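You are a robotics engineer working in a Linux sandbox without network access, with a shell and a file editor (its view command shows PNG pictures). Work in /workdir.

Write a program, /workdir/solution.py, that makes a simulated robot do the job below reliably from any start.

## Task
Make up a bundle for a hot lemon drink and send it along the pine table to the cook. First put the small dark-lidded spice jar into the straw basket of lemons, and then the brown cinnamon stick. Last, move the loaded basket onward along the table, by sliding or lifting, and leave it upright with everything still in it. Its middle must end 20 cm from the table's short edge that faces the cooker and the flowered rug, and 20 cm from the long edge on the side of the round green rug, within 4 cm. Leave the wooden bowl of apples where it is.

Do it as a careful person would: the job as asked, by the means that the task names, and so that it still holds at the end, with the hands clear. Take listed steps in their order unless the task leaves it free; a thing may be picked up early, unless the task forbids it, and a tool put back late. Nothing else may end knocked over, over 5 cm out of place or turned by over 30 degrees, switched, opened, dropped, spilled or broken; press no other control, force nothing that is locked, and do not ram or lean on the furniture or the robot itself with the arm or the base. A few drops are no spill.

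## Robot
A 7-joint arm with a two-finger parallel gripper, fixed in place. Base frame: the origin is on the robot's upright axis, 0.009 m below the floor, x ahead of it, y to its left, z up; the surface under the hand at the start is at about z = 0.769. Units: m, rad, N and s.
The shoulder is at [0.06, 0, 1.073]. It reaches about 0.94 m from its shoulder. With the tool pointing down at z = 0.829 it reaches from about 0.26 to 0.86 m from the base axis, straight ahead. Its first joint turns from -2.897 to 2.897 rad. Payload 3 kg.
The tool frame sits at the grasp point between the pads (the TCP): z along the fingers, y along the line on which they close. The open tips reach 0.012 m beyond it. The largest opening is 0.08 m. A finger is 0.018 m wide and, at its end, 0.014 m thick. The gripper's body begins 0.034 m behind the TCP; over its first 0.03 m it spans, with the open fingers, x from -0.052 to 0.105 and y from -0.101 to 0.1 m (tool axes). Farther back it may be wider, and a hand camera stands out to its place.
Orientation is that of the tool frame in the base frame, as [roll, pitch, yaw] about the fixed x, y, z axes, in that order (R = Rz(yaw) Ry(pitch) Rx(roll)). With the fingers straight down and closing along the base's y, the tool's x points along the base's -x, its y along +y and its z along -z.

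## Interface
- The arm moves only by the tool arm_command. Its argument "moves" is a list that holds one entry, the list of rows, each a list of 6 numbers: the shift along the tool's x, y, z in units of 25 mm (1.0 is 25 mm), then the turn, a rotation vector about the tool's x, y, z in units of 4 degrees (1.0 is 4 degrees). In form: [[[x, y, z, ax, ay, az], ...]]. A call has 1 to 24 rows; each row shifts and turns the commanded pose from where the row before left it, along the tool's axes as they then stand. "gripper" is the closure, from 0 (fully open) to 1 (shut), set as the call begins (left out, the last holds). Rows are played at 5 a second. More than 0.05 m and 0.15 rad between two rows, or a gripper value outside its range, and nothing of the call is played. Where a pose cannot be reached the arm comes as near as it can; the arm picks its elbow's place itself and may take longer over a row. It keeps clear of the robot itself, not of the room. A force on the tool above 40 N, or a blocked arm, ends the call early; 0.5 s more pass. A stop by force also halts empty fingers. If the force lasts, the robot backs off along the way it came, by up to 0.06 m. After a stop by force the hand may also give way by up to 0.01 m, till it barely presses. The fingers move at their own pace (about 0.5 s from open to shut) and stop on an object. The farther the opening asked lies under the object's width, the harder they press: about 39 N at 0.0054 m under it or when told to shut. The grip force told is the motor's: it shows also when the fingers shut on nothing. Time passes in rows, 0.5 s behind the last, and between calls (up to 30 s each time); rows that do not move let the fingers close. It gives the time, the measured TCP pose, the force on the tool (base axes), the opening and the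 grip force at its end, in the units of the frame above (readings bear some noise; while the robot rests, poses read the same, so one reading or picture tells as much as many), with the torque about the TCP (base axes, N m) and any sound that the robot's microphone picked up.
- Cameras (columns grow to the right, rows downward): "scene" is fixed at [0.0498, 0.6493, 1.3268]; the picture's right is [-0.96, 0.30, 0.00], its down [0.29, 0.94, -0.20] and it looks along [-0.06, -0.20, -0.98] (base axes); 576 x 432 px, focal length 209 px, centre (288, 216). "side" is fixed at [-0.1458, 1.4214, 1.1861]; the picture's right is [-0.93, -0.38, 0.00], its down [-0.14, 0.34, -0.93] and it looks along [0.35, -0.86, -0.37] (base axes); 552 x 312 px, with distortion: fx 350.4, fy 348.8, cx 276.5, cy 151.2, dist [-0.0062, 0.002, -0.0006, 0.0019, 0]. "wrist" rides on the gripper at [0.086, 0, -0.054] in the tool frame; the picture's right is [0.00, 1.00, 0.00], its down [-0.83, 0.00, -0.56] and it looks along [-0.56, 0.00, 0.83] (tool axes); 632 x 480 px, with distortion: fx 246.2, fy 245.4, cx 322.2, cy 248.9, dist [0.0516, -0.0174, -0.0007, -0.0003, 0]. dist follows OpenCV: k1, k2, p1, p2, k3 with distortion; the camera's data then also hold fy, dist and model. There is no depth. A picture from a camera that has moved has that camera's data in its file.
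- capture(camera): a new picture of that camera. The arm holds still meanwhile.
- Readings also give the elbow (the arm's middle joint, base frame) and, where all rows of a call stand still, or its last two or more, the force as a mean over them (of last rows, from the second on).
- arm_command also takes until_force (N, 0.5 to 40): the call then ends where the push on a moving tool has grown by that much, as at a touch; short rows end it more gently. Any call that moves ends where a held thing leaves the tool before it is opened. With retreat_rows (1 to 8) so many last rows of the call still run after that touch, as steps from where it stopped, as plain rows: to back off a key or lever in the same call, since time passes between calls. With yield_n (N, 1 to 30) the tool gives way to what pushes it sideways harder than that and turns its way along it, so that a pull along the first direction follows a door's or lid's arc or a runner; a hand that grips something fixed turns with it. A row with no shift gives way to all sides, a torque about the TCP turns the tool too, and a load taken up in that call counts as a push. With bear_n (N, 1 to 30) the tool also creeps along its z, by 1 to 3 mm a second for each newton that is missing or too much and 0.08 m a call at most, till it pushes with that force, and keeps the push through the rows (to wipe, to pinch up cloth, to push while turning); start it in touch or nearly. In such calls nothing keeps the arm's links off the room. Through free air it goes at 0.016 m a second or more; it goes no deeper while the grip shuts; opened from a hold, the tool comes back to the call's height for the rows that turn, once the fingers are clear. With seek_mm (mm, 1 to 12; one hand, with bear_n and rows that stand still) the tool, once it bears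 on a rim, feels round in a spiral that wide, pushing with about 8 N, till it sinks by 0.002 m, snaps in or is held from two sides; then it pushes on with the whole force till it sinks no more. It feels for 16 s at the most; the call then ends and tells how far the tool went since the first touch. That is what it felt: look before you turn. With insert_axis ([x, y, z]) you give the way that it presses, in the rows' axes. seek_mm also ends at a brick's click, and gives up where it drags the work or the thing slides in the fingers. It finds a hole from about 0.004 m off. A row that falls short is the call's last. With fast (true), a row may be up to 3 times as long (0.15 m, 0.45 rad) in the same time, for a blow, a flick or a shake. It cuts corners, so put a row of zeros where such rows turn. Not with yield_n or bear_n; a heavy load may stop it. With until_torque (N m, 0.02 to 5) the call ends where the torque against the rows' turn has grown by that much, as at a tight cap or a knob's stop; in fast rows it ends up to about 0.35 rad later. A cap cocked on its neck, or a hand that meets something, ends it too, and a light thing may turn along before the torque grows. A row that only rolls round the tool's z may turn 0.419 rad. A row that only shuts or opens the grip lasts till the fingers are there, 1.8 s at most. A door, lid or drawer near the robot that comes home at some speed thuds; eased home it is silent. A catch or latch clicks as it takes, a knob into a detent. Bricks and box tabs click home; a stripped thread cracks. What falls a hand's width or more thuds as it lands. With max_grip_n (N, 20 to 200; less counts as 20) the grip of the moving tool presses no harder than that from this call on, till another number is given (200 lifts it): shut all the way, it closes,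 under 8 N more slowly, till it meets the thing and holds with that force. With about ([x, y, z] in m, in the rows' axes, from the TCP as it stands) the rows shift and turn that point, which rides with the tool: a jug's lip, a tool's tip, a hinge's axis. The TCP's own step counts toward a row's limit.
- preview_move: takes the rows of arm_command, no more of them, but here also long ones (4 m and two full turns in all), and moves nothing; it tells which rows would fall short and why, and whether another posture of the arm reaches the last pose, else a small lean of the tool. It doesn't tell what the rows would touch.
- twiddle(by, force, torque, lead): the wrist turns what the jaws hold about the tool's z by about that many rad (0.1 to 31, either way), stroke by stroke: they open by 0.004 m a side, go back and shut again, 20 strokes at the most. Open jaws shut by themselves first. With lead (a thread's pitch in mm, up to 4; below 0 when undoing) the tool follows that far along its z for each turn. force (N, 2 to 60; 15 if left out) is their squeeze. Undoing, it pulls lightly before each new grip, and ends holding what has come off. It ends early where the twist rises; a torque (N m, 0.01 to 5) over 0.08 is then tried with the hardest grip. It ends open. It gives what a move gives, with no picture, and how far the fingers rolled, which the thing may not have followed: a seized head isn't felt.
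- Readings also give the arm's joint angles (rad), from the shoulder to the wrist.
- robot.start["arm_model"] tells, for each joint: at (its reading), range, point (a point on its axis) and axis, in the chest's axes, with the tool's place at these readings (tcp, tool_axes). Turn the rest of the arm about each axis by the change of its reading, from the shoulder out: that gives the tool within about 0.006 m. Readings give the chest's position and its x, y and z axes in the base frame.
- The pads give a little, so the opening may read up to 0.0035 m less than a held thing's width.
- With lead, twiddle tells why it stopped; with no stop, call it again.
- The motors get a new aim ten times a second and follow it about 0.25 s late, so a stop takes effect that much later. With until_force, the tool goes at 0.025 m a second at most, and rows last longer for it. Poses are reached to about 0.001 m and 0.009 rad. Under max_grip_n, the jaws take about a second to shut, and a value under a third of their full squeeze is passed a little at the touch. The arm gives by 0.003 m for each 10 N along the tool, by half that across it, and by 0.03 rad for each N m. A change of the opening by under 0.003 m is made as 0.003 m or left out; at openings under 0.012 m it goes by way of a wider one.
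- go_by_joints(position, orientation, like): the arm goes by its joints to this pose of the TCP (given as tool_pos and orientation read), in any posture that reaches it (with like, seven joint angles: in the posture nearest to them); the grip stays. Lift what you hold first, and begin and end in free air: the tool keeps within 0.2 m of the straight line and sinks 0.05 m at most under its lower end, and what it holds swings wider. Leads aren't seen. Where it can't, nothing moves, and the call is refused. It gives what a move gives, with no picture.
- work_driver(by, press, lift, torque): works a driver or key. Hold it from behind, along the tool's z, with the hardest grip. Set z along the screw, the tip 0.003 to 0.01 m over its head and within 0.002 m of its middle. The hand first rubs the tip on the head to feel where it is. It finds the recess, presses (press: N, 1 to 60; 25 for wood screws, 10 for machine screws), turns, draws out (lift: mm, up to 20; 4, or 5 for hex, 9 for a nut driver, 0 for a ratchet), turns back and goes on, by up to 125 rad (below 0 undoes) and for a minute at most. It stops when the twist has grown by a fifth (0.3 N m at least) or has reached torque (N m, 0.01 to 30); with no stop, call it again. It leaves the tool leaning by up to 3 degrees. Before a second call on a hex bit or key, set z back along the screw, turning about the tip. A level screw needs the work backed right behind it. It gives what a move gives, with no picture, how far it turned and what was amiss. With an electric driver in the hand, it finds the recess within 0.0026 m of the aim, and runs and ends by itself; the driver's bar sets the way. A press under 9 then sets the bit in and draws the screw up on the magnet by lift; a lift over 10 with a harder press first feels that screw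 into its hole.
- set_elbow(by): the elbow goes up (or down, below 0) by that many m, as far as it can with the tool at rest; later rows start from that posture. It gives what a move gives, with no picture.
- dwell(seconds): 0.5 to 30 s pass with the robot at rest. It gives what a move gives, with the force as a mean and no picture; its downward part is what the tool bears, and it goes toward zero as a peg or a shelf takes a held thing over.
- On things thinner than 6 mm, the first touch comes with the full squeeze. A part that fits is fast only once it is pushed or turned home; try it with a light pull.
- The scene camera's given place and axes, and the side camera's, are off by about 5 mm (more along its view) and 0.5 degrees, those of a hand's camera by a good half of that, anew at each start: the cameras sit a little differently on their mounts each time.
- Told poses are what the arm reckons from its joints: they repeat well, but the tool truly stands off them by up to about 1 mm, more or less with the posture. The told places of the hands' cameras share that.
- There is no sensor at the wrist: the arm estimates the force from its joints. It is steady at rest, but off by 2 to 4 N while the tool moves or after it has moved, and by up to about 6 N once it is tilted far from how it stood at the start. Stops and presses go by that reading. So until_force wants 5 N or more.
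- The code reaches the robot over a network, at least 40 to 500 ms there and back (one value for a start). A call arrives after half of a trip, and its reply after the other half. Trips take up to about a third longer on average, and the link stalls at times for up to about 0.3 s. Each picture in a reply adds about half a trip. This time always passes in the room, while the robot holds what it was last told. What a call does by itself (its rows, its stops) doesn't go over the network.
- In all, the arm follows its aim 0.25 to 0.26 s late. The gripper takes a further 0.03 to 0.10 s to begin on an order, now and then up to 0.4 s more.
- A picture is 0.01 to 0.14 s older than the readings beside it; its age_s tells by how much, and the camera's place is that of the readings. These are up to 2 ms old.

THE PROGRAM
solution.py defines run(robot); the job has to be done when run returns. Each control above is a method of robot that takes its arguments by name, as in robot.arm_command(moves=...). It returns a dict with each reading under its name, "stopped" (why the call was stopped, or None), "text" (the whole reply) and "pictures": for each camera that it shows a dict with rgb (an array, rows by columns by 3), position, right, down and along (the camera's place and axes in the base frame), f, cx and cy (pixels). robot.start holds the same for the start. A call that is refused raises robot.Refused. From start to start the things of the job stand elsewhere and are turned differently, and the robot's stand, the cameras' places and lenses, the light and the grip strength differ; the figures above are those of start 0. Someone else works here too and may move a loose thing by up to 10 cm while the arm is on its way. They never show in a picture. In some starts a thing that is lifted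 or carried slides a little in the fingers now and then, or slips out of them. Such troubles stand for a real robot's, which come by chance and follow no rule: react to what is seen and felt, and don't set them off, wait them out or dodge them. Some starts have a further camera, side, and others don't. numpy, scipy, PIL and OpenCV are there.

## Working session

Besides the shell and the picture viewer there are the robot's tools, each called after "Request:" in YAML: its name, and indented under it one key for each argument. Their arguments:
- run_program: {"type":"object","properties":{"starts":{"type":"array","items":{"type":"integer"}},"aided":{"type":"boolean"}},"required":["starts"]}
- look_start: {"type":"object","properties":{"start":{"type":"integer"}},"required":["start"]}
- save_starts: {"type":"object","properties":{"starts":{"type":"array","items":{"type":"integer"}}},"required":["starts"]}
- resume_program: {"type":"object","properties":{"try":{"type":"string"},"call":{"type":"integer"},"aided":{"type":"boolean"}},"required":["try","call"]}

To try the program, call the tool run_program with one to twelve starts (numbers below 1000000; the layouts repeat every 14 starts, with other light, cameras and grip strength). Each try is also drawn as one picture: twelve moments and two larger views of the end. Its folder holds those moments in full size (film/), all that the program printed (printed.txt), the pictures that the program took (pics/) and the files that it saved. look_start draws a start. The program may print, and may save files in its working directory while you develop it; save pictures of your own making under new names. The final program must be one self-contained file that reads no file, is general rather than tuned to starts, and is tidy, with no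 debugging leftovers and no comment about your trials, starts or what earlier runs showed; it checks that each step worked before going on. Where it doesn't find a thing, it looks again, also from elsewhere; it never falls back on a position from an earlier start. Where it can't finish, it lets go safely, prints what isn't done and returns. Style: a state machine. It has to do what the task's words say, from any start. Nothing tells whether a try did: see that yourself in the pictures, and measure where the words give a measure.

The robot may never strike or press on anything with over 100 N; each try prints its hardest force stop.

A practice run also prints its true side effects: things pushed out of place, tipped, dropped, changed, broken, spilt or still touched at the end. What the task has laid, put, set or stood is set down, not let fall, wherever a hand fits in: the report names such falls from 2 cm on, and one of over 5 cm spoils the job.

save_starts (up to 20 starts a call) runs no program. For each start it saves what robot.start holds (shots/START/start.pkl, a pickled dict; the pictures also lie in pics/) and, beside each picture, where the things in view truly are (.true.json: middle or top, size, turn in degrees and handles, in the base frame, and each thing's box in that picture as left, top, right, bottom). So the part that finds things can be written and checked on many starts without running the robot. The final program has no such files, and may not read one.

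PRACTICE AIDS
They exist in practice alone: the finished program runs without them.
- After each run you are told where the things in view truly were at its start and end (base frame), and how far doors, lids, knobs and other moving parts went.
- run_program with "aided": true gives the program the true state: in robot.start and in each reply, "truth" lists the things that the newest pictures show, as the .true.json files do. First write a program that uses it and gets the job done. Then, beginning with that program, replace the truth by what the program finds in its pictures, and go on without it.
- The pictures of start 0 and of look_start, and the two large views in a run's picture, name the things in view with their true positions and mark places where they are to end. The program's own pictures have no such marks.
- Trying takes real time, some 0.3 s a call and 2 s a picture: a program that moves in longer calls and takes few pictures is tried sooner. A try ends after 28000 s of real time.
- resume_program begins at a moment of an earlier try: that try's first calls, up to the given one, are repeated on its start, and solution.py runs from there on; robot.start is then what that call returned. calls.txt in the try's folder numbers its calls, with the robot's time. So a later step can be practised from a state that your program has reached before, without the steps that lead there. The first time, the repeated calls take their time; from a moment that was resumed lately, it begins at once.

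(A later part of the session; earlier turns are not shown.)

View /tmp/ends040.png

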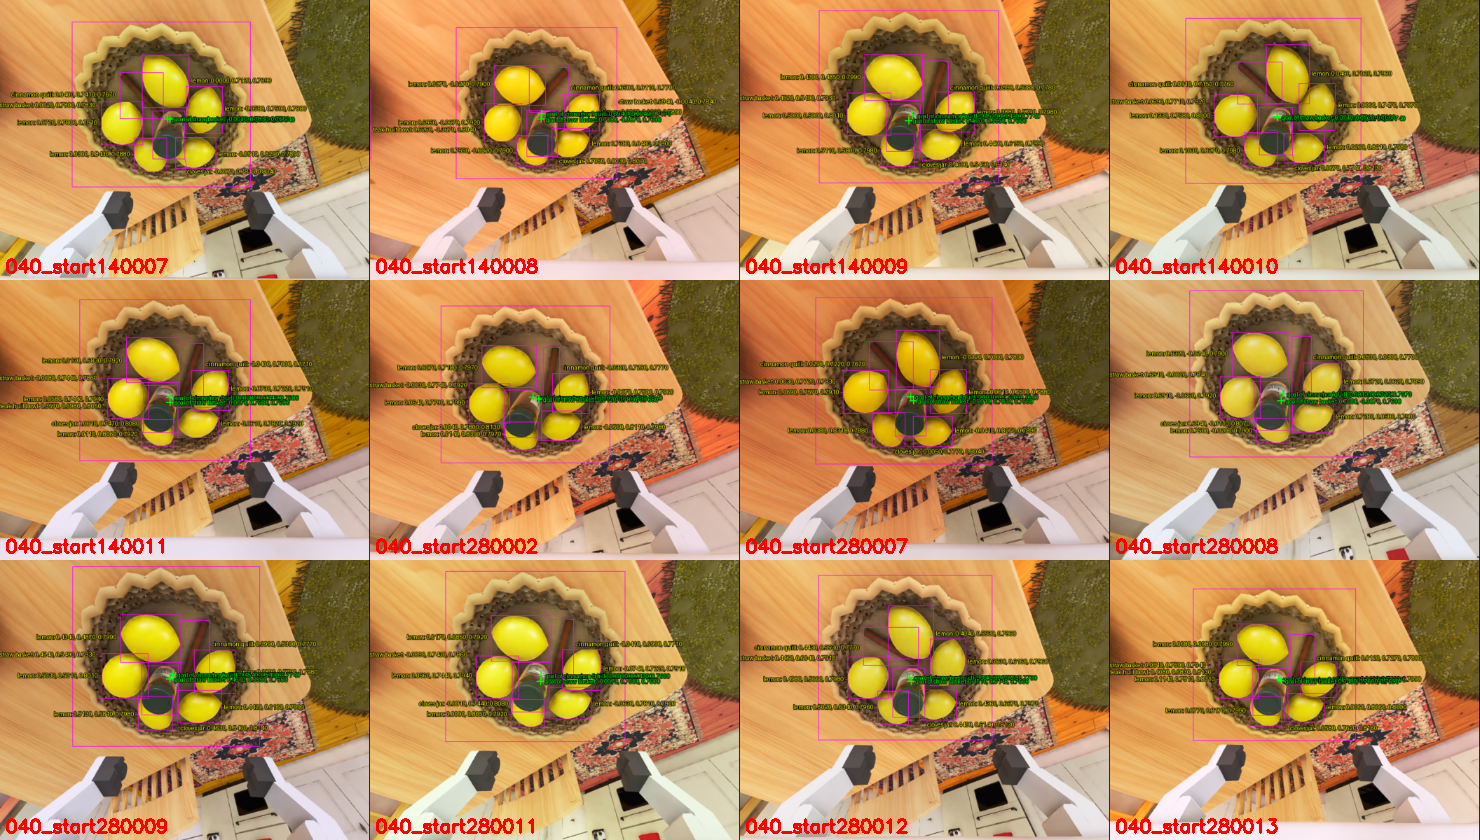

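```bash
cd /workdir && cat dev/off.py; python -m py_compile solution.py && echo ok; grep -n -i -E "truth|DEBUG|open\(|imwrite|pickle|np\.load" solution.py | head
```

```text
import sys, numpy as np, cv2, glob
TAB={0:(0.25,0.489,45),1:(0.292,0.47,45),2:(0.278,0.489,49),3:(0.265,0.473,47),4:(0.268,0.425,44),5:(0.533,0.23,7),6:(0.467,0.167,-1),7:(0.266,0.47,45),8:(0.397,-0.276,-45),9:(0.455,0.144,3),10:(0.302,0.432,38),11:(0.28,0.463,48),12:(0.466,0.204,6),13:(0.315,0.454,45)}
run=sys.argv[1]; out=[]
for a in sys.argv[2:]:
    s,bx,by=a.split(','); x,y,t=TAB[int(s)%14]; t=np.radians(t); u=np.array([np.cos(t),np.sin(t)]); v=np.array([-u[1],u[0]])
    out.append('%s: %.1f cm'%(s,100*np.linalg.norm(np.array([float(bx)-x,float(by)-y])-0.029*u-0.409*v)))
print('; '.join(out)); tiles=[]
for f in sorted(glob.glob(f'runs/{run}_start*/film.png')):
    im=cv2.resize(cv2.imread(f)[600:1000,696:1224],(370,280)); cv2.putText(im,f.split('/')[1],(5,272),0,0.6,(0,0,255),2); tiles.append(im)
cv2.imwrite(f'/tmp/ends{run}.png',np.vstack([np.hstack(tiles[i:i+4]) for i in (0,4,8)]))
ok
1353:    def open(self, opening=FULL_OPENING):
1364:            self.open(before)
1512:            self.arm.open(0.028 + 0.008 * self.visits[State.MAKE_ROOM])
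1513:            self.arm.open(self.arm.opening - 0.008)
1537:        self.arm.open()
1608:            self.arm.open(slide.opening)
1706:            self.arm.open(opening)
1774:            self.arm.open(opening)
1793:        self.arm.open(opening)
1812:                self.arm.open(self.arm.opening + 0.016)
```

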